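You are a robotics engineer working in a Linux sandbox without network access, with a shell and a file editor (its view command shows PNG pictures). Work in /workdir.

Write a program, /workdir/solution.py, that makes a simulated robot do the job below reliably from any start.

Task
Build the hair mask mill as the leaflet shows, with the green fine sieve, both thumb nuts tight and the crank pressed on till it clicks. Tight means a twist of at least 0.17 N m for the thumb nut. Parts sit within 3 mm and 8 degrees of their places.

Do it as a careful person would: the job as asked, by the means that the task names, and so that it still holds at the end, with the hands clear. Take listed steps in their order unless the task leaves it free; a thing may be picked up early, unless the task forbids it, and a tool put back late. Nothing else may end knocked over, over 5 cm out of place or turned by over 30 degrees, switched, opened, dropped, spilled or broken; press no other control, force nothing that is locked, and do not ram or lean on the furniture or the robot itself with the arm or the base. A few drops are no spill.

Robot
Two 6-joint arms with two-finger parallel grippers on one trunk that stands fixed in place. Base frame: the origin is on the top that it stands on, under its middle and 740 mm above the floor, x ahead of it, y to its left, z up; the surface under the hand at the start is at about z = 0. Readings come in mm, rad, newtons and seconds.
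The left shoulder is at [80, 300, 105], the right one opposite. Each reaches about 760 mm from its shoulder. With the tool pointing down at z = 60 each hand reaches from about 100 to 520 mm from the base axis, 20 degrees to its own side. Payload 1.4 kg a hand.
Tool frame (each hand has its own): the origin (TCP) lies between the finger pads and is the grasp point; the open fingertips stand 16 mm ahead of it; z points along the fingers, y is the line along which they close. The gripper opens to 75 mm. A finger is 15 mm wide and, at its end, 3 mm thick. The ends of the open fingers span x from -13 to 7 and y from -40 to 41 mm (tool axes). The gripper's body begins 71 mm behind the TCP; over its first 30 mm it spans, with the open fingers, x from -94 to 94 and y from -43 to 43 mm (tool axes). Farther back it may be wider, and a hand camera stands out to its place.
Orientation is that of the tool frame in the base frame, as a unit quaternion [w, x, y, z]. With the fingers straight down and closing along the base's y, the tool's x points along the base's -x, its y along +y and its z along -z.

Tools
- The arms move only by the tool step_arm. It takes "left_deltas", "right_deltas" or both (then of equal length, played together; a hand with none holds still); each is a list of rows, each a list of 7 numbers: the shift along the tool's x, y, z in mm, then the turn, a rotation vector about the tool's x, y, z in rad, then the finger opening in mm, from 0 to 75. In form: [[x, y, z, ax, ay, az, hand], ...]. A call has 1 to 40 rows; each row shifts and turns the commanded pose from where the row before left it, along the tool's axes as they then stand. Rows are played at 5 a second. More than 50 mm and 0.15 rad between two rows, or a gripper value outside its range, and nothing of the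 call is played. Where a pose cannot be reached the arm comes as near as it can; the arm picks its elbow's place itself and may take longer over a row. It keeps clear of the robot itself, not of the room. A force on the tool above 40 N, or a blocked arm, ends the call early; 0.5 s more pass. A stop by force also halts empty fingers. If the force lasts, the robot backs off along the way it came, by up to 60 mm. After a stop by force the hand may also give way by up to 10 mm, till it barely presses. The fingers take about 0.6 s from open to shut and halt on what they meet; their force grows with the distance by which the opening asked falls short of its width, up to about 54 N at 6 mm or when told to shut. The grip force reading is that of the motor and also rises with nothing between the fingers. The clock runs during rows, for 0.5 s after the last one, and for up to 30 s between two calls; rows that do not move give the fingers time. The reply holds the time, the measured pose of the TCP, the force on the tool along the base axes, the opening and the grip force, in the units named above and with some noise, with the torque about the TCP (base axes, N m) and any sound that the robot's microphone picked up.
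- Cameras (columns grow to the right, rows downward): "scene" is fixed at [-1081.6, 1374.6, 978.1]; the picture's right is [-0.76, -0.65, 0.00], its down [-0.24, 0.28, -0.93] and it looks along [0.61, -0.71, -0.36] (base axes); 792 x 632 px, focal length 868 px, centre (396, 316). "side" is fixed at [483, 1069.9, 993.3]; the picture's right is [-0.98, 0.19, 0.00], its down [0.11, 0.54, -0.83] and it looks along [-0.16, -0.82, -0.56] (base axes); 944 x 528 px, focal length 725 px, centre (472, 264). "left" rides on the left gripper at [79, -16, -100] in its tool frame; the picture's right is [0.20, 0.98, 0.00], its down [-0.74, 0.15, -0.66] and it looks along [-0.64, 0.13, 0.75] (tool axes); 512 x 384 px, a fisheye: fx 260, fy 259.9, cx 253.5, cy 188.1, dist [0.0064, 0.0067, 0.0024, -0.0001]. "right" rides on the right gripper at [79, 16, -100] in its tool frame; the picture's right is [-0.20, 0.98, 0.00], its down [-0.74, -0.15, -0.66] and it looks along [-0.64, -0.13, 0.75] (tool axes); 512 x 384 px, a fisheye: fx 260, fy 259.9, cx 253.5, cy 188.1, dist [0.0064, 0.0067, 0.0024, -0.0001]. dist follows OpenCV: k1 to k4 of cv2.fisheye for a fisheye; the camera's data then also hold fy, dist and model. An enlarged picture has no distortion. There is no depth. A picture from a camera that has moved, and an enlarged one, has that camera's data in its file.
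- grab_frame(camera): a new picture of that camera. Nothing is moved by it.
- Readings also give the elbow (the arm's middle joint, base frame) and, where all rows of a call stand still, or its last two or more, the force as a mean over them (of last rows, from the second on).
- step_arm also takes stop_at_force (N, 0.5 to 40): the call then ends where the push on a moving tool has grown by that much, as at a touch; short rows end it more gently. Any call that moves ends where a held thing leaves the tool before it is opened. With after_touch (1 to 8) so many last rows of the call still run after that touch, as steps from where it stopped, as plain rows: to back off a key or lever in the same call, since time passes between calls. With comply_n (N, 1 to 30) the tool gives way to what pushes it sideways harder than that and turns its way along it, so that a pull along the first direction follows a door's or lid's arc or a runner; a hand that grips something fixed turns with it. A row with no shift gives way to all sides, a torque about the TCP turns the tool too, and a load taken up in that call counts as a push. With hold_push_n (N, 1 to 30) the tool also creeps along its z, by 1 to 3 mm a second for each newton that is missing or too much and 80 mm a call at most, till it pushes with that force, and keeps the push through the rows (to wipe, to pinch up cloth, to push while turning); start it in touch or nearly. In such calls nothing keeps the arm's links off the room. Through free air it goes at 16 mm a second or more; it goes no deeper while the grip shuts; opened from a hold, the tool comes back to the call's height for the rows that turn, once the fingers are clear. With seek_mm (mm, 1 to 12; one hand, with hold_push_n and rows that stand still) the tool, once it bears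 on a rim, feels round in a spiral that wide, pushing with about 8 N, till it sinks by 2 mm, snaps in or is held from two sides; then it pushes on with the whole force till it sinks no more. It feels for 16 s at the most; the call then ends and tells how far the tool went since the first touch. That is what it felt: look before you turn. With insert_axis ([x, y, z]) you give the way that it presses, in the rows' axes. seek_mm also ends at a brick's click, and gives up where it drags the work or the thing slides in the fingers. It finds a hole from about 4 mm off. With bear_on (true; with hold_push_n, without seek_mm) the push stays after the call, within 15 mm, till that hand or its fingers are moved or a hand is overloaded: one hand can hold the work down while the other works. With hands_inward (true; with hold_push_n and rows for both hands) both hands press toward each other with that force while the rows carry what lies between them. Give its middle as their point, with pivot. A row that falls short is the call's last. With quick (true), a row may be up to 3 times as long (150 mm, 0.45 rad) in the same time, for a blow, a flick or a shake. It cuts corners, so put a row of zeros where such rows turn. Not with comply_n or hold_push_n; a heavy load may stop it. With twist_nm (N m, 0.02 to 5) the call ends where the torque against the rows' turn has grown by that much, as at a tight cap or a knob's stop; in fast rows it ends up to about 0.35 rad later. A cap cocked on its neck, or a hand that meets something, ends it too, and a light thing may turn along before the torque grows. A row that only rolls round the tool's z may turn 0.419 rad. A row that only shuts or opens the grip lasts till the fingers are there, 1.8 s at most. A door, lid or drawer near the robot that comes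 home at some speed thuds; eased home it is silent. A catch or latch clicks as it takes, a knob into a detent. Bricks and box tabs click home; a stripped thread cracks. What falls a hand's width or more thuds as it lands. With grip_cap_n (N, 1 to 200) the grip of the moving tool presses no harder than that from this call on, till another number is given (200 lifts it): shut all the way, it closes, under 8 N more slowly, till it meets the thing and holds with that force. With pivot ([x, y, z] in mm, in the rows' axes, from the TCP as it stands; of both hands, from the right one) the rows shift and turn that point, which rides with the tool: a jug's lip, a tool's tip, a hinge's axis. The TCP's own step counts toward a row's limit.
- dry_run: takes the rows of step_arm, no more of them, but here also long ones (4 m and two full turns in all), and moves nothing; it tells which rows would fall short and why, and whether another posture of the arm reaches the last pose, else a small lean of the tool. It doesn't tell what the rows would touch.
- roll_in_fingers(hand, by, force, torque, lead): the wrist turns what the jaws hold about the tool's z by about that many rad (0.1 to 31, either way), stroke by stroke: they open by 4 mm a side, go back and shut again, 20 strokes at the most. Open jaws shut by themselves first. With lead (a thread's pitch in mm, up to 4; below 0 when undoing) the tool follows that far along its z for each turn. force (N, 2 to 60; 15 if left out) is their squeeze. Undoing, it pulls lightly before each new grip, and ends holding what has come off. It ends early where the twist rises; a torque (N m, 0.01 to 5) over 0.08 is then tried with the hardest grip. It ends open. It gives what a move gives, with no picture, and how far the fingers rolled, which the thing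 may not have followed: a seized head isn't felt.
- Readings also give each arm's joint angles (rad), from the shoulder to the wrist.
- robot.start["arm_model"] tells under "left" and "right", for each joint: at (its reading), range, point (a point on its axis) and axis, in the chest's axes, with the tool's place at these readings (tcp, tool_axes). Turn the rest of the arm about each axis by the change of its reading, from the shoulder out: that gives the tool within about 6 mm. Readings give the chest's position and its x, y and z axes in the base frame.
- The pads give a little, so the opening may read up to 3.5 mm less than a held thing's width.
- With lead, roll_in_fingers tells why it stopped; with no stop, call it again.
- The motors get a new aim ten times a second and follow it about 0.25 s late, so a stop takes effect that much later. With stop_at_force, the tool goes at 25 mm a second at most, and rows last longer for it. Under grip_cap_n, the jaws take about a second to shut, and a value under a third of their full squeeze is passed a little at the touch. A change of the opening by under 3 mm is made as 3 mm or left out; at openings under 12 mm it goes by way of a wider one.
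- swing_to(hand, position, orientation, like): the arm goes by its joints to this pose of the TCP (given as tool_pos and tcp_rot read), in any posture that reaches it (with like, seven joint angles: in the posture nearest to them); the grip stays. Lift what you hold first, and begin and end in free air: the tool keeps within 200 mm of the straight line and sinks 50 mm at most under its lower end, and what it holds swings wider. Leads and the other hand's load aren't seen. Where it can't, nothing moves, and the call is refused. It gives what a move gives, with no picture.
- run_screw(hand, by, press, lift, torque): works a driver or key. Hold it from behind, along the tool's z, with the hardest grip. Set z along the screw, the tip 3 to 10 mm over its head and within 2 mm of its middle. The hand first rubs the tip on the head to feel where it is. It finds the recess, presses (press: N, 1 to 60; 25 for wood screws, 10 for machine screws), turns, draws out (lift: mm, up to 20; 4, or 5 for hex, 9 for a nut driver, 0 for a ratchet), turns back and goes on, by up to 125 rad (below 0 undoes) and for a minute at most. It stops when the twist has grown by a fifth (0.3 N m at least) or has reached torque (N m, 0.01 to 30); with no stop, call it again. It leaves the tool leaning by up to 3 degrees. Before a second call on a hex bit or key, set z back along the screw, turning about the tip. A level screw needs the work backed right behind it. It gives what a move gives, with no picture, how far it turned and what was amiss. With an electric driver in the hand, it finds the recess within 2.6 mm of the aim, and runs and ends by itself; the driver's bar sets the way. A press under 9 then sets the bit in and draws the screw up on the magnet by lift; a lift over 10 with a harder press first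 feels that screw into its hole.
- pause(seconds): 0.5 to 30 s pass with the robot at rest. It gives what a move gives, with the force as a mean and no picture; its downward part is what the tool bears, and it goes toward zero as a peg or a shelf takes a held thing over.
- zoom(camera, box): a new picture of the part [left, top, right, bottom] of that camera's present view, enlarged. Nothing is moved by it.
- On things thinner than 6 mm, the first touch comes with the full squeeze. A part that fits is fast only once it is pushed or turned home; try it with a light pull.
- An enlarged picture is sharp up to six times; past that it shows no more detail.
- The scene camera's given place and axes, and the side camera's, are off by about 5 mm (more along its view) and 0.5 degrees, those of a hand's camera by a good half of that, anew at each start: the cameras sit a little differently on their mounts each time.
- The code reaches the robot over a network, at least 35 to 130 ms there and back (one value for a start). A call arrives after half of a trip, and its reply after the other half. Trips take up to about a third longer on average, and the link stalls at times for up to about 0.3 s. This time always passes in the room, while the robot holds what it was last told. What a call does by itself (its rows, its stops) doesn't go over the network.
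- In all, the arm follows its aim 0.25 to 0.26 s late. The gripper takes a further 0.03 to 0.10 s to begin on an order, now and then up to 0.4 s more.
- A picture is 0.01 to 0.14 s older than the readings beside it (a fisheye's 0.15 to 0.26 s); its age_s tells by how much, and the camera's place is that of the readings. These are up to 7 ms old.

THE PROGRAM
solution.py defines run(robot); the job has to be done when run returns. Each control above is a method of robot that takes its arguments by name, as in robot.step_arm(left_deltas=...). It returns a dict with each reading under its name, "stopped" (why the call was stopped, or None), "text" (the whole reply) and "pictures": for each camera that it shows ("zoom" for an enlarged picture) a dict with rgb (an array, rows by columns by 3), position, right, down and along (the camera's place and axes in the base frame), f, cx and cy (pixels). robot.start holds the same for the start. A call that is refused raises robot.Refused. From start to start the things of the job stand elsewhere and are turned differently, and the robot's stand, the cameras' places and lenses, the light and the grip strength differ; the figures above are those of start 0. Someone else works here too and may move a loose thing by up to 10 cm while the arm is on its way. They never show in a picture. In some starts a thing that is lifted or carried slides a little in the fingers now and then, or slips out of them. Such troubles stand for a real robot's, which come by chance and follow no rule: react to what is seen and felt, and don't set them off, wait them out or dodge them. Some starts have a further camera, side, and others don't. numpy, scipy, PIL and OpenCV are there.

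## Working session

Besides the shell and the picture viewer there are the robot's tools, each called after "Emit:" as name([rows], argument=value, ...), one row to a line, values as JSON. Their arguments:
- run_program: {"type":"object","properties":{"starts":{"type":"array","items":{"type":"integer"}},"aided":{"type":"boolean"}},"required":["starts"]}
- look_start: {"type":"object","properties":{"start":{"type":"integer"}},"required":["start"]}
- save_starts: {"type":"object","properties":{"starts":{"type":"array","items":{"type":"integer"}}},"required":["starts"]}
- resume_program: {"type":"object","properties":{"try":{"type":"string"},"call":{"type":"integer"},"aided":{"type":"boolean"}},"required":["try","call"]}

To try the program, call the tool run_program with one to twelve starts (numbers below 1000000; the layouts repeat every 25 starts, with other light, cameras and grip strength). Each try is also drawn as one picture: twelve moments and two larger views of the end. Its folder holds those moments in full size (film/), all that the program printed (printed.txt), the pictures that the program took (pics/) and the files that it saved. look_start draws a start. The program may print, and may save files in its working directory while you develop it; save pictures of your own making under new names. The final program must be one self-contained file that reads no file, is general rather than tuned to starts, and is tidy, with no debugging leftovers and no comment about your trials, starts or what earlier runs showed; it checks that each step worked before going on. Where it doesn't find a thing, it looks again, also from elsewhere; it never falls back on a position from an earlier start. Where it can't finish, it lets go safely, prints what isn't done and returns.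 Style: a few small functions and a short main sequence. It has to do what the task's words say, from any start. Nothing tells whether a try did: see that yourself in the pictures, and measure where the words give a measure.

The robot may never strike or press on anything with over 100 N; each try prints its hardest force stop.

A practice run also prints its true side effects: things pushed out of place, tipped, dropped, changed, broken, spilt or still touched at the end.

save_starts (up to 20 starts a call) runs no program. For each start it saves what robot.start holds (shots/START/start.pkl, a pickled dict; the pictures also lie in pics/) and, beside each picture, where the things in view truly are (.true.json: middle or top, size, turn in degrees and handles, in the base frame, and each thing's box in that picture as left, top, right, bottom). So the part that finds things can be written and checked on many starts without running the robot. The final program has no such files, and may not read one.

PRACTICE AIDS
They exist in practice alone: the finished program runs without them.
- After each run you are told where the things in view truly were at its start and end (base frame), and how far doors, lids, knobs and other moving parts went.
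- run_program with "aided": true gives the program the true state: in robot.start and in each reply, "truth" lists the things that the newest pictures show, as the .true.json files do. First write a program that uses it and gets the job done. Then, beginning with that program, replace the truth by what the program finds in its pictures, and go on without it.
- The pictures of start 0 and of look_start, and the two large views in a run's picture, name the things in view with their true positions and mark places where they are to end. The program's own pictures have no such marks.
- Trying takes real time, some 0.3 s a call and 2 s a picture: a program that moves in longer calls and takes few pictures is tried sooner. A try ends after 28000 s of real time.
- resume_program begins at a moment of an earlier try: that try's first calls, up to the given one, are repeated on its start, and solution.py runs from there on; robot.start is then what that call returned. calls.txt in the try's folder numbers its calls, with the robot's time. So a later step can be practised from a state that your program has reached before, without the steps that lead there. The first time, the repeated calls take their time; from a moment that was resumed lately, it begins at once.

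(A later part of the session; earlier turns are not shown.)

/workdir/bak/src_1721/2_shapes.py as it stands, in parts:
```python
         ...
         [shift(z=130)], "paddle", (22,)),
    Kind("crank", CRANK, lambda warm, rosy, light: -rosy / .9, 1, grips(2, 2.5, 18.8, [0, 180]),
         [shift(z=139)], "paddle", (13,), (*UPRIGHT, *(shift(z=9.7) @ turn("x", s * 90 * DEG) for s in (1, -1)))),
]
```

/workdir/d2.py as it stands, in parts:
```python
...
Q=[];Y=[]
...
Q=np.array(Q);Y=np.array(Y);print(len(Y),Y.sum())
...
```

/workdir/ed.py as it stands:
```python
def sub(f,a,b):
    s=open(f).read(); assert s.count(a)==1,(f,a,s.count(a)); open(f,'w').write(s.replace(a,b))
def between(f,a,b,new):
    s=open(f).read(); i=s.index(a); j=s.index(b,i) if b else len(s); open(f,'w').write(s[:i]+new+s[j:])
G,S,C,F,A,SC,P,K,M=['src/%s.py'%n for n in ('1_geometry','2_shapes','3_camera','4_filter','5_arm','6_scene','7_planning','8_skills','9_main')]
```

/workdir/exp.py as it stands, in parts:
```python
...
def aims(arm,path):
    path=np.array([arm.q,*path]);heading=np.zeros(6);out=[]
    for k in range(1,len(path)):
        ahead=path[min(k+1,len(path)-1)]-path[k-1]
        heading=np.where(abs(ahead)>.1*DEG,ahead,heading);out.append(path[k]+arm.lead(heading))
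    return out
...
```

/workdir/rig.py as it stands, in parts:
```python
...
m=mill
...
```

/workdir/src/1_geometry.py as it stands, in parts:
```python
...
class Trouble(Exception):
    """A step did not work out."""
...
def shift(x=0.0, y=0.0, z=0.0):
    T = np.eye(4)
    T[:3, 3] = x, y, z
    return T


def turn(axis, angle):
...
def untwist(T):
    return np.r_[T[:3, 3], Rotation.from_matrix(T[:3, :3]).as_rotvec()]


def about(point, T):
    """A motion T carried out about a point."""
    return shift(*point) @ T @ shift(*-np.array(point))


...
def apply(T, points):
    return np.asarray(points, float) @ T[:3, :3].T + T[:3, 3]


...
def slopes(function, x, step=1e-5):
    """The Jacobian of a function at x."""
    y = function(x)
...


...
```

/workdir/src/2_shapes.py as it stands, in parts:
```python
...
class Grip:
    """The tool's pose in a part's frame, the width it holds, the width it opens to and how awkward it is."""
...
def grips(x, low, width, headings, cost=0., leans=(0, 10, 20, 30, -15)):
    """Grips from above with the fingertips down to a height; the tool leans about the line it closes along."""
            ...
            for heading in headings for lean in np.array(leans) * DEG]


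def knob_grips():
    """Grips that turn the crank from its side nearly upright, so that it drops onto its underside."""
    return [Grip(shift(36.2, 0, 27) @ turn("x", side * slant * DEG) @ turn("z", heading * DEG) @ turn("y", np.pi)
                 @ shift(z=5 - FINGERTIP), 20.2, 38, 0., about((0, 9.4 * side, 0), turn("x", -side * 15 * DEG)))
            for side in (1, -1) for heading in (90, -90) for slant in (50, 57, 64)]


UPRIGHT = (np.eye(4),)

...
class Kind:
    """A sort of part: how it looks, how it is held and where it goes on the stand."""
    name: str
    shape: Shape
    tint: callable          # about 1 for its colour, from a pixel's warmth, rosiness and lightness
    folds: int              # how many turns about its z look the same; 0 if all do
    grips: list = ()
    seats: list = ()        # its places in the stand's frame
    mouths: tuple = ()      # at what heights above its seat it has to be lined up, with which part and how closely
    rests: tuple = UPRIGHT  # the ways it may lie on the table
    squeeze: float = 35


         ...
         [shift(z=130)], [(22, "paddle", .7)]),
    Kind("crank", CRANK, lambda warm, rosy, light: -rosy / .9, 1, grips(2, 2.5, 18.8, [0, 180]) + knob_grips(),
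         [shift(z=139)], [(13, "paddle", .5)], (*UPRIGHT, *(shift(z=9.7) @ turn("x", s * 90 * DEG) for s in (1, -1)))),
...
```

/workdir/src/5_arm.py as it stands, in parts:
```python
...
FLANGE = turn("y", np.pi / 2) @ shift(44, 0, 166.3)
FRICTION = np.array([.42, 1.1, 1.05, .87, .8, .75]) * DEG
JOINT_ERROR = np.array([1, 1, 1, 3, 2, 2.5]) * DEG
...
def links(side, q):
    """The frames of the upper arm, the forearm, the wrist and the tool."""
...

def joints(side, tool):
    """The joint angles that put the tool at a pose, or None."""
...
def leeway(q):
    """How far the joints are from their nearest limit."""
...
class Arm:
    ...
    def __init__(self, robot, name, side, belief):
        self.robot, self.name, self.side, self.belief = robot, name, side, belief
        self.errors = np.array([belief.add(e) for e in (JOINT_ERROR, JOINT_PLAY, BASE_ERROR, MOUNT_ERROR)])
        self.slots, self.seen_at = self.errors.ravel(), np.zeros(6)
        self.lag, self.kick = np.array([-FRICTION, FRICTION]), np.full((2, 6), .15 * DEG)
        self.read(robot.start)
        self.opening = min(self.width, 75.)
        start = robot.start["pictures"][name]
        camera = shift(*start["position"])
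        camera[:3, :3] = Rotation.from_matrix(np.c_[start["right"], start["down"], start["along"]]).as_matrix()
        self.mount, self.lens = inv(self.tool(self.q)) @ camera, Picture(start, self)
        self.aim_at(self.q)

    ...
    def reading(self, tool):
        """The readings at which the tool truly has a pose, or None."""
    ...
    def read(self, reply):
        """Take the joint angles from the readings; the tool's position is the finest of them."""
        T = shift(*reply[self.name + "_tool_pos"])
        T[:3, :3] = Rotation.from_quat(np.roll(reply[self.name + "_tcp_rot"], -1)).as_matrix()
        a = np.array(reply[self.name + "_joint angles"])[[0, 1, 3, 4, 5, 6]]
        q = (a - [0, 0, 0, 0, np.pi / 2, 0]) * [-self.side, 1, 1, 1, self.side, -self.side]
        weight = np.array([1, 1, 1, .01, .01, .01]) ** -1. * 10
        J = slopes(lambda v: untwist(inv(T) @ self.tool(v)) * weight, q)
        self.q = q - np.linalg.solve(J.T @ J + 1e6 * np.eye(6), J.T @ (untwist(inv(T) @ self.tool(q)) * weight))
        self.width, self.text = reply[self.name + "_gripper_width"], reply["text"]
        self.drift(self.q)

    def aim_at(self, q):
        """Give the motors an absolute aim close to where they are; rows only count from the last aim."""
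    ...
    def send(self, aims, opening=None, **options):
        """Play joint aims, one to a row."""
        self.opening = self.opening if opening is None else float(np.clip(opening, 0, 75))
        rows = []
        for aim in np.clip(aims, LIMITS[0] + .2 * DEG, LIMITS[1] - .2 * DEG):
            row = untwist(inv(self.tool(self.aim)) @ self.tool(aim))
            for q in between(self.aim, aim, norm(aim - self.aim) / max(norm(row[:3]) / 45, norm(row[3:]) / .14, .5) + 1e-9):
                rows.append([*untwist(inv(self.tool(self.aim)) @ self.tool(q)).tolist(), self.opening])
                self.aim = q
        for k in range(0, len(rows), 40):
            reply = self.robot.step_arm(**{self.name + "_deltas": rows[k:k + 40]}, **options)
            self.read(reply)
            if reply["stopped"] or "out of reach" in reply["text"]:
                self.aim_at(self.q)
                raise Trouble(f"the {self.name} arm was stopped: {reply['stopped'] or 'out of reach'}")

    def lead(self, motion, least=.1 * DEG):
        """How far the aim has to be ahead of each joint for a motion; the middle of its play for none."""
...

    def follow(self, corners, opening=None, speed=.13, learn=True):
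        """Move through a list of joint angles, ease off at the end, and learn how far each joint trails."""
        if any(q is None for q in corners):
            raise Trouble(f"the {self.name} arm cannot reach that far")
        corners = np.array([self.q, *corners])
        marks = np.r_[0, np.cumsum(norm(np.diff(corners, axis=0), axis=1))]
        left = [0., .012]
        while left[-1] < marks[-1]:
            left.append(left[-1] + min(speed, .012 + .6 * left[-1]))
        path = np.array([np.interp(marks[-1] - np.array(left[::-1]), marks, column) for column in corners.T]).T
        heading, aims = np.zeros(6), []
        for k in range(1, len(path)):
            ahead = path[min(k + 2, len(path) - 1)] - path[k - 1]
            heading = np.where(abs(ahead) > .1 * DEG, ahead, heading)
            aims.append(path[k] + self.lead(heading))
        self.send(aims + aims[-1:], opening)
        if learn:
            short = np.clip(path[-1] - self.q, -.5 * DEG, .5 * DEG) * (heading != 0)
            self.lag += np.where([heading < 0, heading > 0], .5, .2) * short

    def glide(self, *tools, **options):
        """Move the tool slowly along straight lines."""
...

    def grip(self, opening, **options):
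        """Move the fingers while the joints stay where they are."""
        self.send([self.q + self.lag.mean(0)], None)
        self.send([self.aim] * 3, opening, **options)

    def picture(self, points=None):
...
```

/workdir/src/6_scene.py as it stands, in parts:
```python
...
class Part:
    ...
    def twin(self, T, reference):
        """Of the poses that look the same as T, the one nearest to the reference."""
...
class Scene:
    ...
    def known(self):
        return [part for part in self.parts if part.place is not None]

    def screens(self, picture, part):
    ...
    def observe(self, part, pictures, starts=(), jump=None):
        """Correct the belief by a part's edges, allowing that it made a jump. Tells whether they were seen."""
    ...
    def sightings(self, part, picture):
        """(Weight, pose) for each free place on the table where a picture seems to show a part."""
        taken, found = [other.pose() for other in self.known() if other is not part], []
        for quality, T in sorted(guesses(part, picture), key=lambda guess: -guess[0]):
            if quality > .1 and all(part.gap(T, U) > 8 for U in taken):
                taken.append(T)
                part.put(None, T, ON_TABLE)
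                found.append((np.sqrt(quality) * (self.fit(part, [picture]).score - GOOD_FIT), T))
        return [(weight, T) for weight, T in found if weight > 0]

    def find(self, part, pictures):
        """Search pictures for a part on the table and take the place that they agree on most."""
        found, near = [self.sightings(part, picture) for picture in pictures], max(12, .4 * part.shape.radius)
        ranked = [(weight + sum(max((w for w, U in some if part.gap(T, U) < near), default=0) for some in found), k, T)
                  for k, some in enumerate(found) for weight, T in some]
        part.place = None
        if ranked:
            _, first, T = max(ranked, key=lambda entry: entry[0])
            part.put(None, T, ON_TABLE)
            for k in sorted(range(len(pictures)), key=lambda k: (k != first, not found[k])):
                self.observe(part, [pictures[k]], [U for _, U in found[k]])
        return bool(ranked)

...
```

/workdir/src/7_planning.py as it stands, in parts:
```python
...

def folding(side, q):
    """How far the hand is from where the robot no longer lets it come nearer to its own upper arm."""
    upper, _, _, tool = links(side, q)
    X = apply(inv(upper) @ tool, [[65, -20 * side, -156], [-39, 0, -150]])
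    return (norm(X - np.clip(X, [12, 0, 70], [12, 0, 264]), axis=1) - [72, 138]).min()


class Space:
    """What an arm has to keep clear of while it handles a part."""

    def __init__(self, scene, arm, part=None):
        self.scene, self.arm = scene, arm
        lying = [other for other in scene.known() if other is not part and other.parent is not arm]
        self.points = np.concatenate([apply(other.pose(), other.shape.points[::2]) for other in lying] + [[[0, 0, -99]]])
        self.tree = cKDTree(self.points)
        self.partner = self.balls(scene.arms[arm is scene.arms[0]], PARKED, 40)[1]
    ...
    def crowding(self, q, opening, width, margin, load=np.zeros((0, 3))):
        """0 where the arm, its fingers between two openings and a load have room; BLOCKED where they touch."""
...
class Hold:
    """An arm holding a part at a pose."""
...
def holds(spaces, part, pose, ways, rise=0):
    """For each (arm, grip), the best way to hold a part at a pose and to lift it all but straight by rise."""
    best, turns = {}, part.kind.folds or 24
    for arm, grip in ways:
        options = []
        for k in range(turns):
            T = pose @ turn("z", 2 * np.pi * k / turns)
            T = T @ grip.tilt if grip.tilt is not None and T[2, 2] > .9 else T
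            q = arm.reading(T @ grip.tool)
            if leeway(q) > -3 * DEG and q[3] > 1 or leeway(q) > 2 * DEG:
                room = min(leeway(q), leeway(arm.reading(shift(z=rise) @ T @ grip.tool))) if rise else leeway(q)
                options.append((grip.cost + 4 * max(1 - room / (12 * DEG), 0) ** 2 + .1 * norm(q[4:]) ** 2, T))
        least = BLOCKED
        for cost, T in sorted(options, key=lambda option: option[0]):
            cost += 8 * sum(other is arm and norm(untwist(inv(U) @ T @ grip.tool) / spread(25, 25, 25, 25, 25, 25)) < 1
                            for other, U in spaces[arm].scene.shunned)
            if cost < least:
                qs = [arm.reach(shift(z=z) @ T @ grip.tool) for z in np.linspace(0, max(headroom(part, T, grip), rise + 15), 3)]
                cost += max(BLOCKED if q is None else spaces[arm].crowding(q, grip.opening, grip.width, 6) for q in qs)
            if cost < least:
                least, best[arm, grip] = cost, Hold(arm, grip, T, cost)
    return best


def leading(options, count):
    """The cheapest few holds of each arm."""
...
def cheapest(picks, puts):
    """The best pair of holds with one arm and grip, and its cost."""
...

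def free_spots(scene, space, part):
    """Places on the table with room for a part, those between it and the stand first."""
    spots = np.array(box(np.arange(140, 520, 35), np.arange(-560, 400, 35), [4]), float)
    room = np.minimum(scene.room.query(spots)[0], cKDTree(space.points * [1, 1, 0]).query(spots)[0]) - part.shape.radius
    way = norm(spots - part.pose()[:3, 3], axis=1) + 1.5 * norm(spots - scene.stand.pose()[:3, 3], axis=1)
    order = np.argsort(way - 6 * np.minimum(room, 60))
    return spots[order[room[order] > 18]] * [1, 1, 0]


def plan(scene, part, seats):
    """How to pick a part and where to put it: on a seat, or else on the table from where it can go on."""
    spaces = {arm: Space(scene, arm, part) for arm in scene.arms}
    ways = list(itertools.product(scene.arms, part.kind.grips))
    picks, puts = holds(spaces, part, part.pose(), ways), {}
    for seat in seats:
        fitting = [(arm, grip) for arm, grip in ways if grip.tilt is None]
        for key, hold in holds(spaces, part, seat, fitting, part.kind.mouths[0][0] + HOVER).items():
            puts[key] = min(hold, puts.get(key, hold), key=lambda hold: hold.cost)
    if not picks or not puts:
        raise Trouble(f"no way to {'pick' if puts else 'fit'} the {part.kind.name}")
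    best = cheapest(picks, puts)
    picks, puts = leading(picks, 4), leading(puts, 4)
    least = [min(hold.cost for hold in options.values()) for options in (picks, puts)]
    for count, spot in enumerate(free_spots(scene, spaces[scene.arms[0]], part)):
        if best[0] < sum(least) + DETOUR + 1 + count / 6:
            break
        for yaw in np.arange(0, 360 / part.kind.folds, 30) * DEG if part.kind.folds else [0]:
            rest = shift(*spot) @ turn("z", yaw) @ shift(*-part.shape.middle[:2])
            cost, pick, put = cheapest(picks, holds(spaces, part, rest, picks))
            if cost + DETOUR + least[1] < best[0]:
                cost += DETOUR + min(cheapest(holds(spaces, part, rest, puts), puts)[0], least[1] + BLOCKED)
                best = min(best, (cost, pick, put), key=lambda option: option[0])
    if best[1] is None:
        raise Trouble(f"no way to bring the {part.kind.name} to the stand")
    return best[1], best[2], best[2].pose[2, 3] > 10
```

```bash
cd /workdir && export OMP_NUM_THREADS=1; cat d2.py | head -20; cat > d6.py <<'EOF'
exec(open('d2.py').read().split('F=[]')[0])
FR=np.array([m.links(-1,q) for q in Q]);T=FR[:,3]
fold=np.array([m.folding(-1,q) for q in Q])
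ok=(fold>6)
print(len(Q),Y.sum(),'missed',(ok&(Y==1)).sum(),'false',((~ok)&(Y==0)).sum())
far=m.norm(T[:,:2,3],axis=1)>150
cam=(T@np.r_[94,16,-112,1])[:,:3]
for i in np.where(ok&(Y==1))[0]: print(Q[i],fold[i].round(),T[i,:3,3].round(0),'r',m.norm(T[i,:2,3]-[60,-300]).round(),'cam',cam[i].round(0),m.norm(cam[i,:2]-[60,-300]).round())
print(m.folding(-1,np.array([1.24,-.36,2.4,1.12,-.03,.45])))
EOF
python d6.py
```

```text
from rig import *
import re
from scipy.optimize import minimize
D=pickle.load(open('runs/016_start22/dry.pkl','rb'))+pickle.load(open('runs/016_start9/dry.pkl','rb'))
Q=[];Y=[]
for p,t in D:
    if t.startswith('every'): Q+=[p[-1],p[-3]];Y+=[0,0]
    elif 'body' in t:
        k=int(re.search(r'row (\d+)',t).group(1));Q+=[p[k],p[k-1]];Y+=[1,0]
Q=np.array(Q);Y=np.array(Y);print(len(Y),Y.sum())
def Bs(q):
    fr=m.links(-1,q);hand=np.r_[m.BODY_BALLS,m.balls((-75,-50,-25,-2),(-35,35),[-66],12),m.balls([0],(-22,22),(-30,8),8)]
    return np.concatenate([np.c_[m.apply(T,B[:,:3]),B[:,3]] for T,B in zip(fr[1:],(*m.LINK_BALLS[1:],hand))]),fr
def seg(P,a,b):
    a,b=np.array(a,float),np.array(b,float);t=np.clip((P-a)@(b-a)/((b-a)@(b-a)),0,1);return m.norm(P-a-t[:,None]*(b-a),axis=1)
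F=[]
for q in Q:
    B,fr=Bs(q);H=B[5:]
    F.append([(seg(H[:,:3],[60,-300,0],[60,-300,105])-H[:,3]).min(),(seg(H[:,:3],fr[0][:3,3],m.apply(fr[0],[0,0,264]))-H[:,3]).min(),(seg(B[:,:3],[0,0,0],[0,0,90])-B[:,3]).min(),(seg(B[:,:3],[0,0,70],[-150,0,540])-B[:,3]).min()])
F=np.array(F)
1040 245
1040 245 missed 126 false 29
[ 1.72 -0.3   2.16  0.94  0.06 -0.21] 46.0 [ 25. -68. 103.] r 235.0 cam [  55. -192.  177.] 108.0
[ 1.63 -0.01  1.92  1.15 -0.17  1.39] 106.0 [ 29. -21. 100.] r 281.0 cam [-83. -36. 194.] 300.0
[ 1.65 -0.06  2.15  1.07 -0.   -0.16] 37.0 [  52. -101.   60.] r 199.0 cam [  58. -194.  174.] 106.0
[ 1.56 -0.12  2.31  0.85  0.22 -1.14] 68.0 [ 66. -71.  28.] r 229.0 cam [ 166. -135.  114.] 196.0
[ 1.5  -0.54  2.45  1.21 -0.18  1.85] 13.0 [  60. -148.   60.] r 152.0 cam [ -42. -100.  156.] 224.0
[-0.34 -0.42  2.34  1.36  0.17  0.61] 17.0 [ 167. -281.   93.] r 109.0 cam [ 135. -220.  223.] 110.0
[-2.32 -0.48  2.47  1.19  0.17  0.73] 7.0 [  30. -416.   63.] r 120.0 cam [ 108. -413.  188.] 122.0
[ 1.89 -0.3   2.09  1.1  -0.12 -1.71] 89.0 [ 38. -35. 138.] r 266.0 cam [125. -41. 256.] 267.0
[-2.1  -0.17  2.39  1.14  0.13  0.52] 25.0 [  37. -424.   43.] r 126.0 cam [ 100. -407.  174.] 115.0
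[-1.21 -0.51  2.39  1.31 -0.06 -0.88] 11.0 [  54. -412.   81.] r 112.0 cam [ -20. -369.  200.] 106.0
[ 1.49  0.01  1.78  1.04 -0.32  1.04] 128.0 [102.  25. 134.] r 327.0 cam [-22. -21. 199.] 291.0
[ 1.9  -0.25  1.87  1.18 -0.2  -1.88] 111.0 [ 37.  -1. 198.] r 300.0 cam [114.  -7. 323.] 298.0
[ 1.69 -0.25  1.99  1.12 -0.08 -1.77] 102.0 [ 82. -16. 153.] r 285.0 cam [171. -34. 268.] 288.0
[ 1.82 -0.38  2.12  1.02 -0.13  0.51] 85.0 [  4. -81. 127.] r 226.0 cam [ -41. -203.  197.] 140.0
[ 1.89 -0.29  2.12  1.14 -0.1  -0.77] 70.0 [ 40. -91. 114.] r 210.0 cam [ 111. -169.  216.] 141.0
[ 1.62 -0.27  2.26  0.77 -0.08  0.22] 60.0 [ 52. -50.  77.] r 250.0 cam [  13. -176.  144.] 133.0
[ 1.42 -0.51  2.52  1.04 -0.14  0.94] 12.0 [  68. -163.   41.] r 137.0 cam [ -38. -200.  135.] 140.0
[ 1.83 -0.17  1.77  1.28 -0.03 -1.02] 108.0 [ 34. -36. 183.] r 266.0 cam [ 123. -106.  277.] 203.0
[ 1.68  0.08  1.96  0.69 -0.35  0.67] 138.0 [53. 51. 76.] r 351.0 cam [-41. -50. 126.] 270.0
[ 1.7  -0.38  2.48  1.11  0.44 -1.73] 16.0 [   9. -151.   35.] r 157.0 cam [ 142. -131.   96.] 187.0
[ 1.56 -0.04  1.84  1.13 -0.03  0.52] 114.0 [ 45. -24. 129.] r 277.0 cam [ -19. -119.  221.] 197.0
[ 1.63 -0.3   1.98  1.19 -0.13  1.87] 98.0 [ 23. -31. 159.] r 272.0 cam [-76. -23. 268.] 309.0
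[ 1.14 -0.45  2.43  1.24  0.13  0.48] 9.0 [  62. -195.   67.] r 105.0 cam [  -4. -238.  191.] 89.0
[-1.44 -0.53  2.48  1.09  0.07 -0.87] 14.0 [  56. -435.   54.] r 136.0 cam [ -24. -362.  153.] 104.0
[ 0.75 -0.58  2.49  1.21  0.07  1.92] 6.0 [ 132. -162.   64.] r 156.0 cam [113. -76. 183.] 230.0
[ 1.82 -0.29  2.11  1.01 -0.35  1.1 ] 91.0 [ 19. -49. 119.] r 254.0 cam [ -90. -128.  181.] 228.0
[ 1.97 -0.26  2.17  1.15  0.01 -0.95] 66.0 [  15. -107.   93.] r 198.0 cam [ 108. -151.  199.] 157.0
[ 1.83 -0.23  1.89  1.18 -0.2  -1.87] 110.0 [ 57.  -0. 188.] r 300.0 cam [132.  -8. 314.] 300.0
[-2.04 -0.76  2.39  1.38 -0.1   0.93] 7.0 [  34. -391.   98.] r 95.0 cam [ 145. -384.  194.] 120.0
[ 1.65 -0.12  1.72  1.28 -0.01  0.77] 111.0 [ 11. -35. 180.] r 269.0 cam [ -61. -124.  273.] 213.0
[1.45 0.01 1.94 1.13 0.13 1.26] 105.0 [ 29. -21. 100.] r 281.0 cam [-52. -33. 222.] 290.0
[ 1.63 -0.15  2.24  1.09  0.3  -1.74] 62.0 [ 39. -82.  49.] r 219.0 cam [163. -71. 128.] 251.0
[1.47 0.37 1.45 1.39 0.15 0.78] 109.0 [ 36.  24. 116.] r 325.0 cam [-27. -16. 243.] 297.0
[ 1.88 -0.52  2.45  1.14 -0.11 -0.8 ] 15.0 [  70. -165.   68.] r 135.0 cam [ 137. -233.  179.] 102.0
[ 1.66 -0.12  1.72  1.31 -0.04 -0.39] 71.0 [ 61. -48. 178.] r 252.0 cam [  88. -162.  266.] 140.0
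[ 1.8  -0.21  2.28  1.04 -0.14 -1.82] 61.0 [ 72. -64.  67.] r 237.0 cam [147. -42. 191.] 272.0
[ 1.42 -0.03  2.    1.16  0.13  0.85] 92.0 [ 41. -61.  94.] r 240.0 cam [ -32. -101.  215.] 219.0
[ 1.85 -0.3   2.16  1.02 -0.44  1.33] 82.0 [ 22. -55. 107.] r 247.0 cam [-100. -114.  164.] 245.0
[ 1.69  0.01  1.9   1.14 -0.23 -0.99] 108.0 [101. -23. 116.] r 280.0 cam [152. -94. 234.] 226.0
[ 1.62  0.08  1.85  1.12 -0.01 -1.5 ] 117.0 [89. 11. 99.] r 313.0 cam [182. -17. 209.] 308.0
[-1.86 -0.66  2.45  1.26  0.48 -1.75] 8.0 [  57. -446.   78.] r 146.0 cam [ -73. -403.  133.] 168.0
[-0.7  -0.49  2.5   1.11 -0.16 -1.02] 9.0 [ 115. -428.   54.] r 139.0 cam [  31. -427.  175.] 130.0
[ 1.69 -0.21  2.08  1.15 -0.27  1.34] 84.0 [ 35. -64. 104.] r 237.0 cam [-84. -95. 185.] 250.0
[ 1.58 -0.15  2.05  1.01 -0.21  0.93] 99.0 [ 57. -39. 100.] r 261.0 cam [ -49. -103.  180.] 225.0
[ 1.86 -0.19  2.09  1.14 -0.18 -0.66] 64.0 [ 54. -83. 107.] r 217.0 cam [ 104. -168.  216.] 139.0
[ 1.57  0.05  1.82  1.08 -0.04  0.31] 103.0 [ 53.  -9. 110.] r 291.0 cam [   5. -114.  202.] 194.0
[-1.08 -0.18  2.52  1.05  0.15  0.53] 10.0 [ 147. -364.   19.] r 108.0 cam [ 167. -307.  153.] 107.0
[-1.47 -0.24  2.49  1.06 -0.38  2.01] 19.0 [  52. -463.   11.] r 163.0 cam [ 172. -517.   75.] 245.0
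[ 2.17 -0.64  2.37  1.38 -0.13 -0.8 ] 10.0 [  53. -197.  102.] r 104.0 cam [ 132. -240.  217.] 94.0
[ 1.39 -0.27  2.47  1.01 -0.05 -0.63] 9.0 [ 118. -179.   28.] r 134.0 cam [ 139. -262.  148.] 88.0
[-1.9  -0.6   2.45  1.17  0.27 -1.3 ] 14.0 [  18. -436.   68.] r 142.0 cam [ -73. -351.  147.] 143.0
[ 1.47 -0.23  1.95  1.2   0.11  1.68] 100.0 [ 26. -28. 158.] r 274.0 cam [-53. -21. 282.] 301.0
[ 1.58 -0.13  2.16  1.15  0.26 -1.98] 75.0 [ 55. -58.  66.] r 242.0 cam [173. -32. 150.] 291.0
[ 1.48 -0.22  2.16  0.74  0.25 -0.48] 75.0 [ 64. -15.  96.] r 285.0 cam [ 108. -146.  147.] 162.0
[ 1.71 -0.18  1.79  1.17  0.21 -0.95] 116.0 [ 20. -21. 177.] r 282.0 cam [ 122. -104.  243.] 205.0
[ 1.66 -0.31  1.95  1.19 -0.51  1.69] 100.0 [ 79. -30. 171.] r 270.0 cam [-56. -33. 229.] 291.0
[ 1.55 -0.14  2.15  1.   -0.17  1.34] 86.0 [ 52. -46.  71.] r 254.0 cam [-62. -62. 163.] 267.0
[ 1.62 -0.36  2.53  0.98  0.01  1.1 ] 16.0 [  12. -160.   24.] r 148.0 cam [ -76. -192.  137.] 174.0
[ 1.61 -0.02  1.8   1.11  0.19 -1.14] 120.0 [ 56.   9. 133.] r 309.0 cam [157. -63. 212.] 256.0
[ 1.85 -0.34  2.07  1.16 -0.08  0.78] 82.0 [ -15. -100.  133.] r 214.0 cam [ -76. -200.  221.] 169.0
[-1.1  -0.65  2.42  1.31 -0.    0.71] 7.0 [ 129. -372.   85.] r 99.0 cam [ 164. -278.  192.] 106.0
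[ 1.57 -0.2   2.1   1.17 -0.58  1.7 ] 81.0 [114. -59. 105.] r 247.0 cam [-23. -34. 150.] 279.0
[ 1.59 -0.1   1.96  1.09 -0.17  1.02] 105.0 [ 47. -32. 111.] r 269.0 cam [-59. -86. 198.] 245.0
[ 1.58  0.08  1.79  1.16 -0.   -0.04] 77.0 [ 61. -24. 108.] r 276.0 cam [  49. -130.  209.] 170.0
[ 1.85 -0.37  2.09  1.14  0.05 -1.97] 87.0 [ 19. -41. 148.] r 262.0 cam [116. -23. 257.] 283.0
[ 1.65 -0.7   2.42  1.32  0.32 -1.45] 8.0 [  40. -179.   86.] r 122.0 cam [ 164. -205.  160.] 141.0
[ 1.14 -0.29  2.36  1.22  0.08  0.34] 23.0 [  82. -186.   63.] r 116.0 cam [  21. -231.  190.] 80.0
[ 1.79 -0.15  1.98  1.02 -0.49  1.26] 110.0 [ 37.  -8. 127.] r 293.0 cam [-89. -66. 176.] 278.0
[ 1.78 -0.04  1.68  1.22 -0.43  1.36] 121.0 [ 25.  16. 175.] r 318.0 cam [-102.  -31.  234.] 314.0
[ 1.66  0.32  1.4   1.36 -0.04 -0.25] 76.0 [ 48.  27. 137.] r 327.0 cam [ 61. -74. 243.] 226.0
[ 1.69 -0.1   1.72  1.32 -0.08 -0.29] 67.0 [ 56. -51. 172.] r 249.0 cam [  73. -165.  264.] 136.0
[ 1.73 -0.17  1.88  1.2  -0.01 -0.23] 63.0 [ 34. -61. 147.] r 240.0 cam [  57. -177.  235.] 123.0
[ 1.78 -0.35  1.98  1.16  0.21 -1.13] 97.0 [ 13. -60. 162.] r 245.0 cam [ 128. -120.  230.] 193.0
[ 1.62 -0.31  1.88  1.29 -0.52  1.88] 100.0 [ 94. -36. 190.] r 267.0 cam [-37. -15. 254.] 301.0
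[ 1.56 -0.07  2.03  0.97 -0.02  0.16] 75.0 [ 59. -41.  87.] r 259.0 cam [  25. -153.  176.] 151.0
[ 1.65 -0.18  1.87  1.16  0.01 -0.32] 69.0 [ 52. -48. 154.] r 252.0 cam [  77. -169.  233.] 132.0
[ 1.66 -0.1   1.82  1.19  0.    0.15] 81.0 [ 30. -43. 148.] r 259.0 cam [  10. -159.  235.] 149.0
[-1.38 -0.52  2.44  1.23  0.05  0.54] 7.0 [ 109. -392.   68.] r 104.0 cam [ 151. -311.  183.] 92.0
[-1.53 -0.09  2.27  1.21  0.09  0.33] 39.0 [  94. -431.   56.] r 135.0 cam [ 128. -376.  188.] 102.0
[ 1.59 -0.35  2.34  0.76  0.02 -0.06] 30.0 [ 54. -72.  68.] r 228.0 cam [  49. -202.  136.] 98.0
[ 1.42 -0.16  2.07  1.2  -0.2   1.8 ] 83.0 [ 87. -56.  96.] r 246.0 cam [-15.  -6. 190.] 303.0
[ 1.59 -0.23  1.88  1.21 -0.46  1.61] 106.0 [ 90. -22. 170.] r 279.0 cam [-43. -22. 232.] 297.0
[ 1.71 -0.18  1.84  1.13 -0.2   0.76] 114.0 [ 25. -26. 163.] r 276.0 cam [ -59. -125.  232.] 212.0
[-1.53 -0.09  2.31  1.17 -0.12 -0.45] 15.0 [  26. -432.   48.] r 136.0 cam [  12. -372.  182.] 87.0
[ 1.62 -0.23  1.81  1.24 -0.1   1.69] 111.0 [ 19. -15. 191.] r 288.0 cam [-83. -27. 297.] 308.0
[ 1.74 -0.12  2.13  1.04  0.04 -0.7 ] 69.0 [ 43. -74.  75.] r 226.0 cam [ 111. -156.  177.] 153.0
[ 1.57 -0.19  1.99  0.94  0.42 -0.82] 110.0 [ 23. -11. 135.] r 291.0 cam [ 121. -112.  178.] 197.0
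[-0.85 -0.49  2.43  1.24  0.05  0.98] 10.0 [ 168. -354.   68.] r 121.0 cam [ 205. -274.  186.] 148.0
[ 2.01 -0.33  2.14  1.12  0.02 -0.37] 39.0 [ -12. -115.  111.] r 198.0 cam [  55. -210.  200.] 90.0
[-1.25 -0.36  2.58  0.93 -0.13 -1.59] 15.0 [  50. -472.   20.] r 173.0 cam [ -30. -484.  143.] 205.0
[ 1.62  0.08  1.82  0.97 -0.36  0.96] 131.0 [ 68.  33. 103.] r 334.0 cam [-49. -31. 164.] 290.0
[ 1.53 -0.05  1.9   1.05 -0.35  1.24] 117.0 [ 92.   3. 118.] r 305.0 cam [-37. -24. 185.] 292.0
[ 1.98 -0.31  2.22  1.04 -0.21 -1.73] 71.0 [ 35. -50. 108.] r 252.0 cam [109. -44. 235.] 260.0
[ 1.81 -0.23  2.14  1.17 -0.35  2.03] 75.0 [ 21. -58.  93.] r 245.0 cam [-100.  -35.  175.] 309.0
[-1.69 -0.82  2.39  1.44  0.08  1.95] 7.0 [  99. -424.  114.] r 130.0 cam [ 167. -466.  237.] 198.0
[ 1.6   0.14  1.92  0.92 -0.19  0.97] 125.0 [46. 16. 58.] r 317.0 cam [-58. -42. 144.] 284.0
[ 1.57 -0.23  1.85  1.21 -0.41  1.6 ] 110.0 [ 86. -16. 178.] r 285.0 cam [-45. -18. 246.] 300.0
[ 1.74 -0.25  1.79  1.3  -0.42  1.83] 107.0 [ 43. -20. 198.] r 281.0 cam [-83. -22. 273.] 313.0
[-0.56 -0.62  2.45  1.23 -0.04  0.92] 7.0 [ 171. -335.   72.] r 116.0 cam [ 172. -232.  176.] 131.0
[ 1.53 -0.09  1.8   1.29  0.53 -1.96] 109.0 [ 24.   1. 160.] r 303.0 cam [161.   8. 212.] 324.0
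[ 0.39 -0.75  2.43  1.25  0.31 -1.28] 10.0 [ 175. -241.   88.] r 129.0 cam [ 165. -370.  158.] 126.0
[ 1.74 -0.12  2.16  0.98 -0.02 -0.56] 56.0 [ 49. -74.  66.] r 226.0 cam [ 100. -167.  168.] 138.0
[ 1.5   0.17  1.93  1.03 -0.03 -0.34] 75.0 [ 98. -34.  54.] r 269.0 cam [ 104. -130.  165.] 176.0
[-0.12 -0.7   2.48  1.17  0.07 -0.83] 6.0 [ 176. -335.   70.] r 121.0 cam [  74. -390.  162.] 91.0
[ 1.76 -0.5   2.43  1.18  0.29 -1.47] 17.0 [  27. -157.   61.] r 147.0 cam [ 150. -162.  141.] 165.0
[ 0.93 -0.52  2.45  1.17  0.13  1.  ] 13.0 [  88. -165.   69.] r 138.0 cam [   4. -155.  190.] 155.0
[ 1.58 -0.17  2.3   1.09  0.52 -1.73] 52.0 [ 13. -97.  46.] r 209.0 cam [151. -93.  95.] 227.0
[-1.39 -0.52  2.47  1.18 -0.06 -0.86] 8.0 [  38. -419.   60.] r 122.0 cam [ -29. -356.  175.] 105.0
[ 1.47 -0.16  2.04  1.13 -0.43  1.8 ] 94.0 [118. -33. 109.] r 273.0 cam [ -5.   8. 179.] 315.0
[ 0.48 -0.39  2.52  0.66  0.04 -0.11] 11.0 [ 237. -206.   29.] r 200.0 cam [ 122. -264.  102.] 72.0
[ 1.81 -0.73  2.43  1.25  0.23 -0.98] 10.0 [  31. -186.   86.] r 117.0 cam [ 140. -245.  165.] 97.0
[ 1.92 -0.29  2.12  1.17 -0.12 -0.76] 68.0 [ 39. -95. 117.] r 206.0 cam [ 109. -171.  221.] 138.0
[ 1.76 -0.2   1.86  1.1  -0.33  0.93] 115.0 [ 29. -18. 167.] r 284.0 cam [ -74. -108.  223.] 234.0
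[ 1.65 -0.22  1.91  1.03  0.19 -0.53] 86.0 [ 29. -26. 155.] r 276.0 cam [  93. -144.  214.] 159.0
[ 1.66 -0.17  1.95  0.99 -0.05  0.16] 85.0 [ 37. -26. 133.] r 275.0 cam [  12. -153.  203.] 154.0
[-0.73 -0.68  2.45  1.22  0.08  0.99] 8.0 [ 180. -342.   82.] r 127.0 cam [ 192. -246.  193.] 142.0
[ 1.23 -0.87  2.42  1.36 -0.11 -1.73] 7.0 [ 158. -203.  115.] r 138.0 cam [ 227. -258.  233.] 172.0
[ 0.95 -0.65  2.47  1.2  -0.04  1.28] 8.0 [ 105. -174.   72.] r 134.0 cam [  10. -137.  178.] 170.0
[ 2.04 -0.87  2.42  1.37 -0.12 -1.87] 7.0 [  57. -159.  116.] r 141.0 cam [ 136. -136.  237.] 181.0
[1.43 0.05 1.92 1.26 0.15 0.76] 93.0 [ 37. -66. 100.] r 235.0 cam [ -28. -103.  226.] 216.0
[ 1.59 -0.22  2.15  1.03  0.06 -1.8 ] 85.0 [ 88. -35.  94.] r 266.0 cam [190. -46. 199.] 286.0
[ 1.82 -0.31  1.92  1.19  0.08 -1.24] 102.0 [ 24. -47. 173.] r 255.0 cam [133. -99. 257.] 214.0
[ 1.72 -0.26  1.96  1.14 -0.15  1.04] 101.0 [  9. -50. 149.] r 255.0 cam [ -85. -126.  233.] 226.0
[ 1.83 -0.21  1.99  1.25 -0.28  2.  ] 91.0 [ -0. -46. 128.] r 261.0 cam [-115.  -31.  219.] 321.0
[ 1.66 -0.51  2.59  0.89 -0.18  0.81] 12.0 [  47. -154.   23.] r 147.0 cam [ -45. -231.  108.] 126.0
[ 1.52  0.04  2.01  1.05 -0.01 -0.27] 61.0 [ 88. -57.  68.] r 244.0 cam [  90. -157.  175.] 146.0
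24.679849140036566
```

```bash
cd /workdir && cat > /tmp/e.py <<'EOF'
from ed import *
# ---- shapes
between(S,"def knob_grips():","UPRIGHT =",'''def knob_grips():
    """Grips on the crank as it lies on its side. They can turn it nearly upright, from where it drops onto its underside."""
    return [Grip(shift(36.2, 0, 27) @ turn("x", side * slant * DEG) @ turn("z", heading * DEG) @ turn("y", np.pi)
                 @ shift(z=5 - FINGERTIP), 20.2, 38, 0., about((0, 9.4 * side, 0), turn("x", -side * 18 * DEG)))
            for side in (1, -1) for heading in (90, -90) for slant in (48, 56, 64, 78, 90, 105)]


''')
sub(S,"""    squeeze: float = 35
""","""    tumbles: list = ()      # the grips for when it does not stand upright
    squeeze: float = 35
""")
between(S,'''    Kind("crank"''',None,'''    Kind("crank", CRANK, lambda warm, rosy, light: -rosy / .9, 1, grips(2, 2.5, 18.8, [0, 180]),
         [shift(z=139)], [(13, "paddle", .5)], (*UPRIGHT, *(shift(z=9.7) @ turn("x", s * 90 * DEG) for s in (1, -1))),
         knob_grips()),
]
''')
# ---- arm
sub(A,"FRICTION = np","STIFFNESS = np.array([80, 80, 80, 40, 10, 10]) * 1e3\nFRICTION = np")
sub(A,'''        """Play joint aims, one to a row."""''','''        """Play joint aims, one to a row. Tells whether a twist that was asked for ended them."""''')
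sub(A,'''            if reply["stopped"] or "out of reach" in reply["text"]:
                self.aim_at(self.q)
                raise Trouble(f"the {self.name} arm was stopped: {reply['stopped'] or 'out of reach'}")
''','''            stopped = reply["stopped"] or "out of reach" in reply["text"] and "out of reach"
            if stopped or "twist_nm" in options:
                self.aim_at(self.q)
            if stopped and "torque grew" not in stopped:
                raise Trouble(f"the {self.name} arm was stopped: {stopped}")
            if stopped:
                return True
        return False
''')
sub(A,'''        self.width, self.text = reply[self.name + "_gripper_width"], reply["text"]
''','''        self.width = reply[self.name + "_gripper_width"]
        self.clicks += "click" in reply["text"]
''')
sub(A,'''        self.read(robot.start)
''','''        self.clicks = 0
        self.read(robot.start)
''')
sub(A,"speed=.13, learn=True):","speed=.13, ease=.012, learn=True, **options):")
sub(A,"""        left = [0., .012]
""","""        left = [0., ease]
""")
sub(A,"min(speed, .012 + .6 * left[-1])","min(speed, ease + .6 * left[-1])")
sub(A,"""        self.send(aims + aims[-1:], opening)
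""","""        resisted = self.send(aims + aims[-1:], opening, **options)
""")
sub(A,"""            self.lag += np.where([heading < 0, heading > 0], .5, .2) * short
""","""            self.lag += np.where([heading < 0, heading > 0], .5, .2) * short
        return resisted
""")
sub(A,'''    def grip(self, opening, **options):''','''    def press(self, force):
        """Push straight down through the give of the joints."""
        J = slopes(lambda q: untwist(self.pose(None, q) @ inv(self.pose())), self.q)
        J[:3] = slopes(lambda q: self.pose(None, q)[:3, 3], self.q)
        aim = self.q - J[2] * force / STIFFNESS + self.lead(np.linalg.solve(J, -np.eye(6)[2] * 2))
        self.send(between(self.aim, aim, .015) + [aim] * 2)

    def relax(self):
        """Aim at where the joints are."""
        self.send(between(self.aim, self.q + self.lag.mean(0), .04))

    def grip(self, opening, **options):''')
sub(A,"""        self.send([self.q + self.lag.mean(0)], None)
        self.send([self.aim] * 3, opening, **options)
""","""        self.relax()
        self.send([self.aim] * 2, opening, **options)
""")
# ---- scene
sub(SC,"""        return [part for part in self.parts if part.place is not None]
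""","""        lost = [part for part in self.parts if part.place is None]
        return [part for part in self.parts if part not in lost and part.parent not in lost]
""")
sub(SC,"for other in self.known() if other is not part], []","for other in self.known() if other is not part and not other.parent], []")
sub(SC,"""                self.observe(part, [pictures[k]], [U for _, U in found[k]])
""","""                self.observe(part, [pictures[k]], [U for _, U in found[k]])
""")
sub(SC,"""            _, first, T = max(ranked, key=lambda entry: entry[0])
            part.put(None, T, ON_TABLE)
""","""            _, first, T = max(ranked, key=lambda entry: entry[0])
            part.put(None, part.twin(T, turn("z", -90 * DEG)) if part is self.stand else T, ON_TABLE)
""")
# ---- planning
between(P,"def folding(side, q):","class Space",'''def folding(side, q):
    """How far the hand is from where the robot no longer lets it come nearer to its own shoulder and upper arm."""
    upper, _, _, tool = links(side, q)
    X = apply(inv(upper) @ tool, [[65, -20 * side, -156], [-39, 0, -150], [94, -16 * side, -112]])
    nearest = np.clip(X, [[12, 0, 70], [12, 0, 70], [0, 0, 0]], [[12, 0, 264], [12, 0, 264], [0, 0, 60]])
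    return (norm(X - nearest, axis=1) - [76, 142, 95]).min()


''')
between(P,"def plan(scene, part, seats):",None,'''def detour(spaces, part, picks, rest, goals, best):
    """Better a (cost, pick, put) by a stop on the table, in a rest from which one of the goal holds follows."""
    picks, goals = leading(picks, 4), leading(goals, 4)
    least = [min(hold.cost for hold in options.values()) for options in (picks, goals)]
    for count, spot in enumerate(free_spots(next(iter(spaces.values())), part)):
        if best[0] < sum(least) + DETOUR + 1 + count / 6:
            break
        for yaw in np.arange(0, 360 / part.kind.folds, 30) * DEG if part.kind.folds else [0]:
            pose = shift(*spot) @ turn("z", yaw) @ shift(*-apply(rest, part.shape.middle)[:2]) @ rest
            cost, pick, put = cheapest(picks, holds(spaces, part, pose, picks))
            if cost + DETOUR + least[1] < best[0]:
                cost += DETOUR + min(cheapest(holds(spaces, part, pose, goals), goals)[0], least[1] + BLOCKED)
                best = min(best, (cost, pick, put), key=lambda option: option[0])
    return best


def plan(scene, part, seats):
    """How to pick a part and where to put it: on a seat, or else on the table from where it can go on."""
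    spaces, pose, puts = {arm: Space(scene, arm, part) for arm in scene.arms}, part.pose(), {}
    ways, tumbles = (list(itertools.product(scene.arms, grips)) for grips in (part.kind.grips, part.kind.tumbles))
    picks = holds(spaces, part, pose, ways if upright(pose) else tumbles)
    for seat in seats:
        for key, hold in holds(spaces, part, seat, ways, part.kind.mouths[0][0] + HOVER).items():
            puts[key] = min(hold, puts.get(key, hold), key=lambda hold: hold.cost)
    if not picks or not puts:
        raise Trouble(f"no way to {'pick' if puts else 'fit'} the {part.kind.name}")
    raising = {key: hold for key, hold in picks.items() if upright(pose) or raises(key[1])}
    best = detour(spaces, part, raising, np.eye(4), puts, cheapest(picks, puts)) if raising else (np.inf, None, None)
    if not upright(pose):
        goals = {(arm, grip): Hold(arm, grip, None, 2 * DETOUR) for arm, grip in tumbles
                 if raises(grip) and (pose @ grip.tool)[2, 2] < 0}
        best = detour(spaces, part, picks, resting(part, pose), goals, best)
    if best[1] is None:
        raise Trouble(f"no way to bring the {part.kind.name} to the stand")
    return best[1:]


def longest_stroke(scene, nut):
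    """The hold and the headings of the longest roomy turn round a nut on its stud."""
    options = []
    for arm, grip in itertools.product(scene.arms, nut.kind.grips):
        space, centre = Space(scene, arm, nut), nut.pose()[:3, 3]
        headings = np.arctan2(centre[1] - 300 * arm.side, centre[0] - 60) + np.arange(-105, 106, 7) * DEG
        qs = [arm.reading(shift(*centre) @ turn("z", heading) @ grip.tool) for heading in headings]
        roomy = [leeway(q) > 3 * DEG and space.crowding(q, grip.opening, grip.width, 3) < 1.5 for q in qs]
        for ok, run in itertools.groupby(range(len(qs)), roomy.__getitem__):
            run = list(run)
            if ok and len(run) > 4:
                sway = np.ptp([qs[k][:3] for k in run], axis=0).sum()
                options.append((Hold(arm, grip, None, 15 * sway - len(run)), headings[run]))
    if not options:
        raise Trouble("no room to turn the thumb nut")
    return min(options, key=lambda option: option[0].cost)
''')
sub(P,'''def free_spots(scene, space, part):
    """Places on the table with room for a part, those between it and the stand first."""
    spots = ''','''def upright(pose):
    return pose[2, 2] > .85


def raises(grip):
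    """Whether a grip on a lying part can set it upright without the hand meeting the table."""
    return (grip.tilt @ grip.tool)[2, 2] < -.65


def resting(part, pose):
    """The way of lying on the table that a pose is nearest to."""
    return max(part.kind.rests, key=lambda rest: rest[2, :3] @ pose[2, :3])


def free_spots(space, part):
    """Places on the table with room for a part, those between it and the stand first."""
    scene = space.scene
    spots = ''')
sub(P,"grip.tilt is not None and T[2, 2] > .9","grip.tilt is not None and upright(T)")
EOF
PYTHONPATH=. python /tmp/e.py
```

```text
(no output)
```

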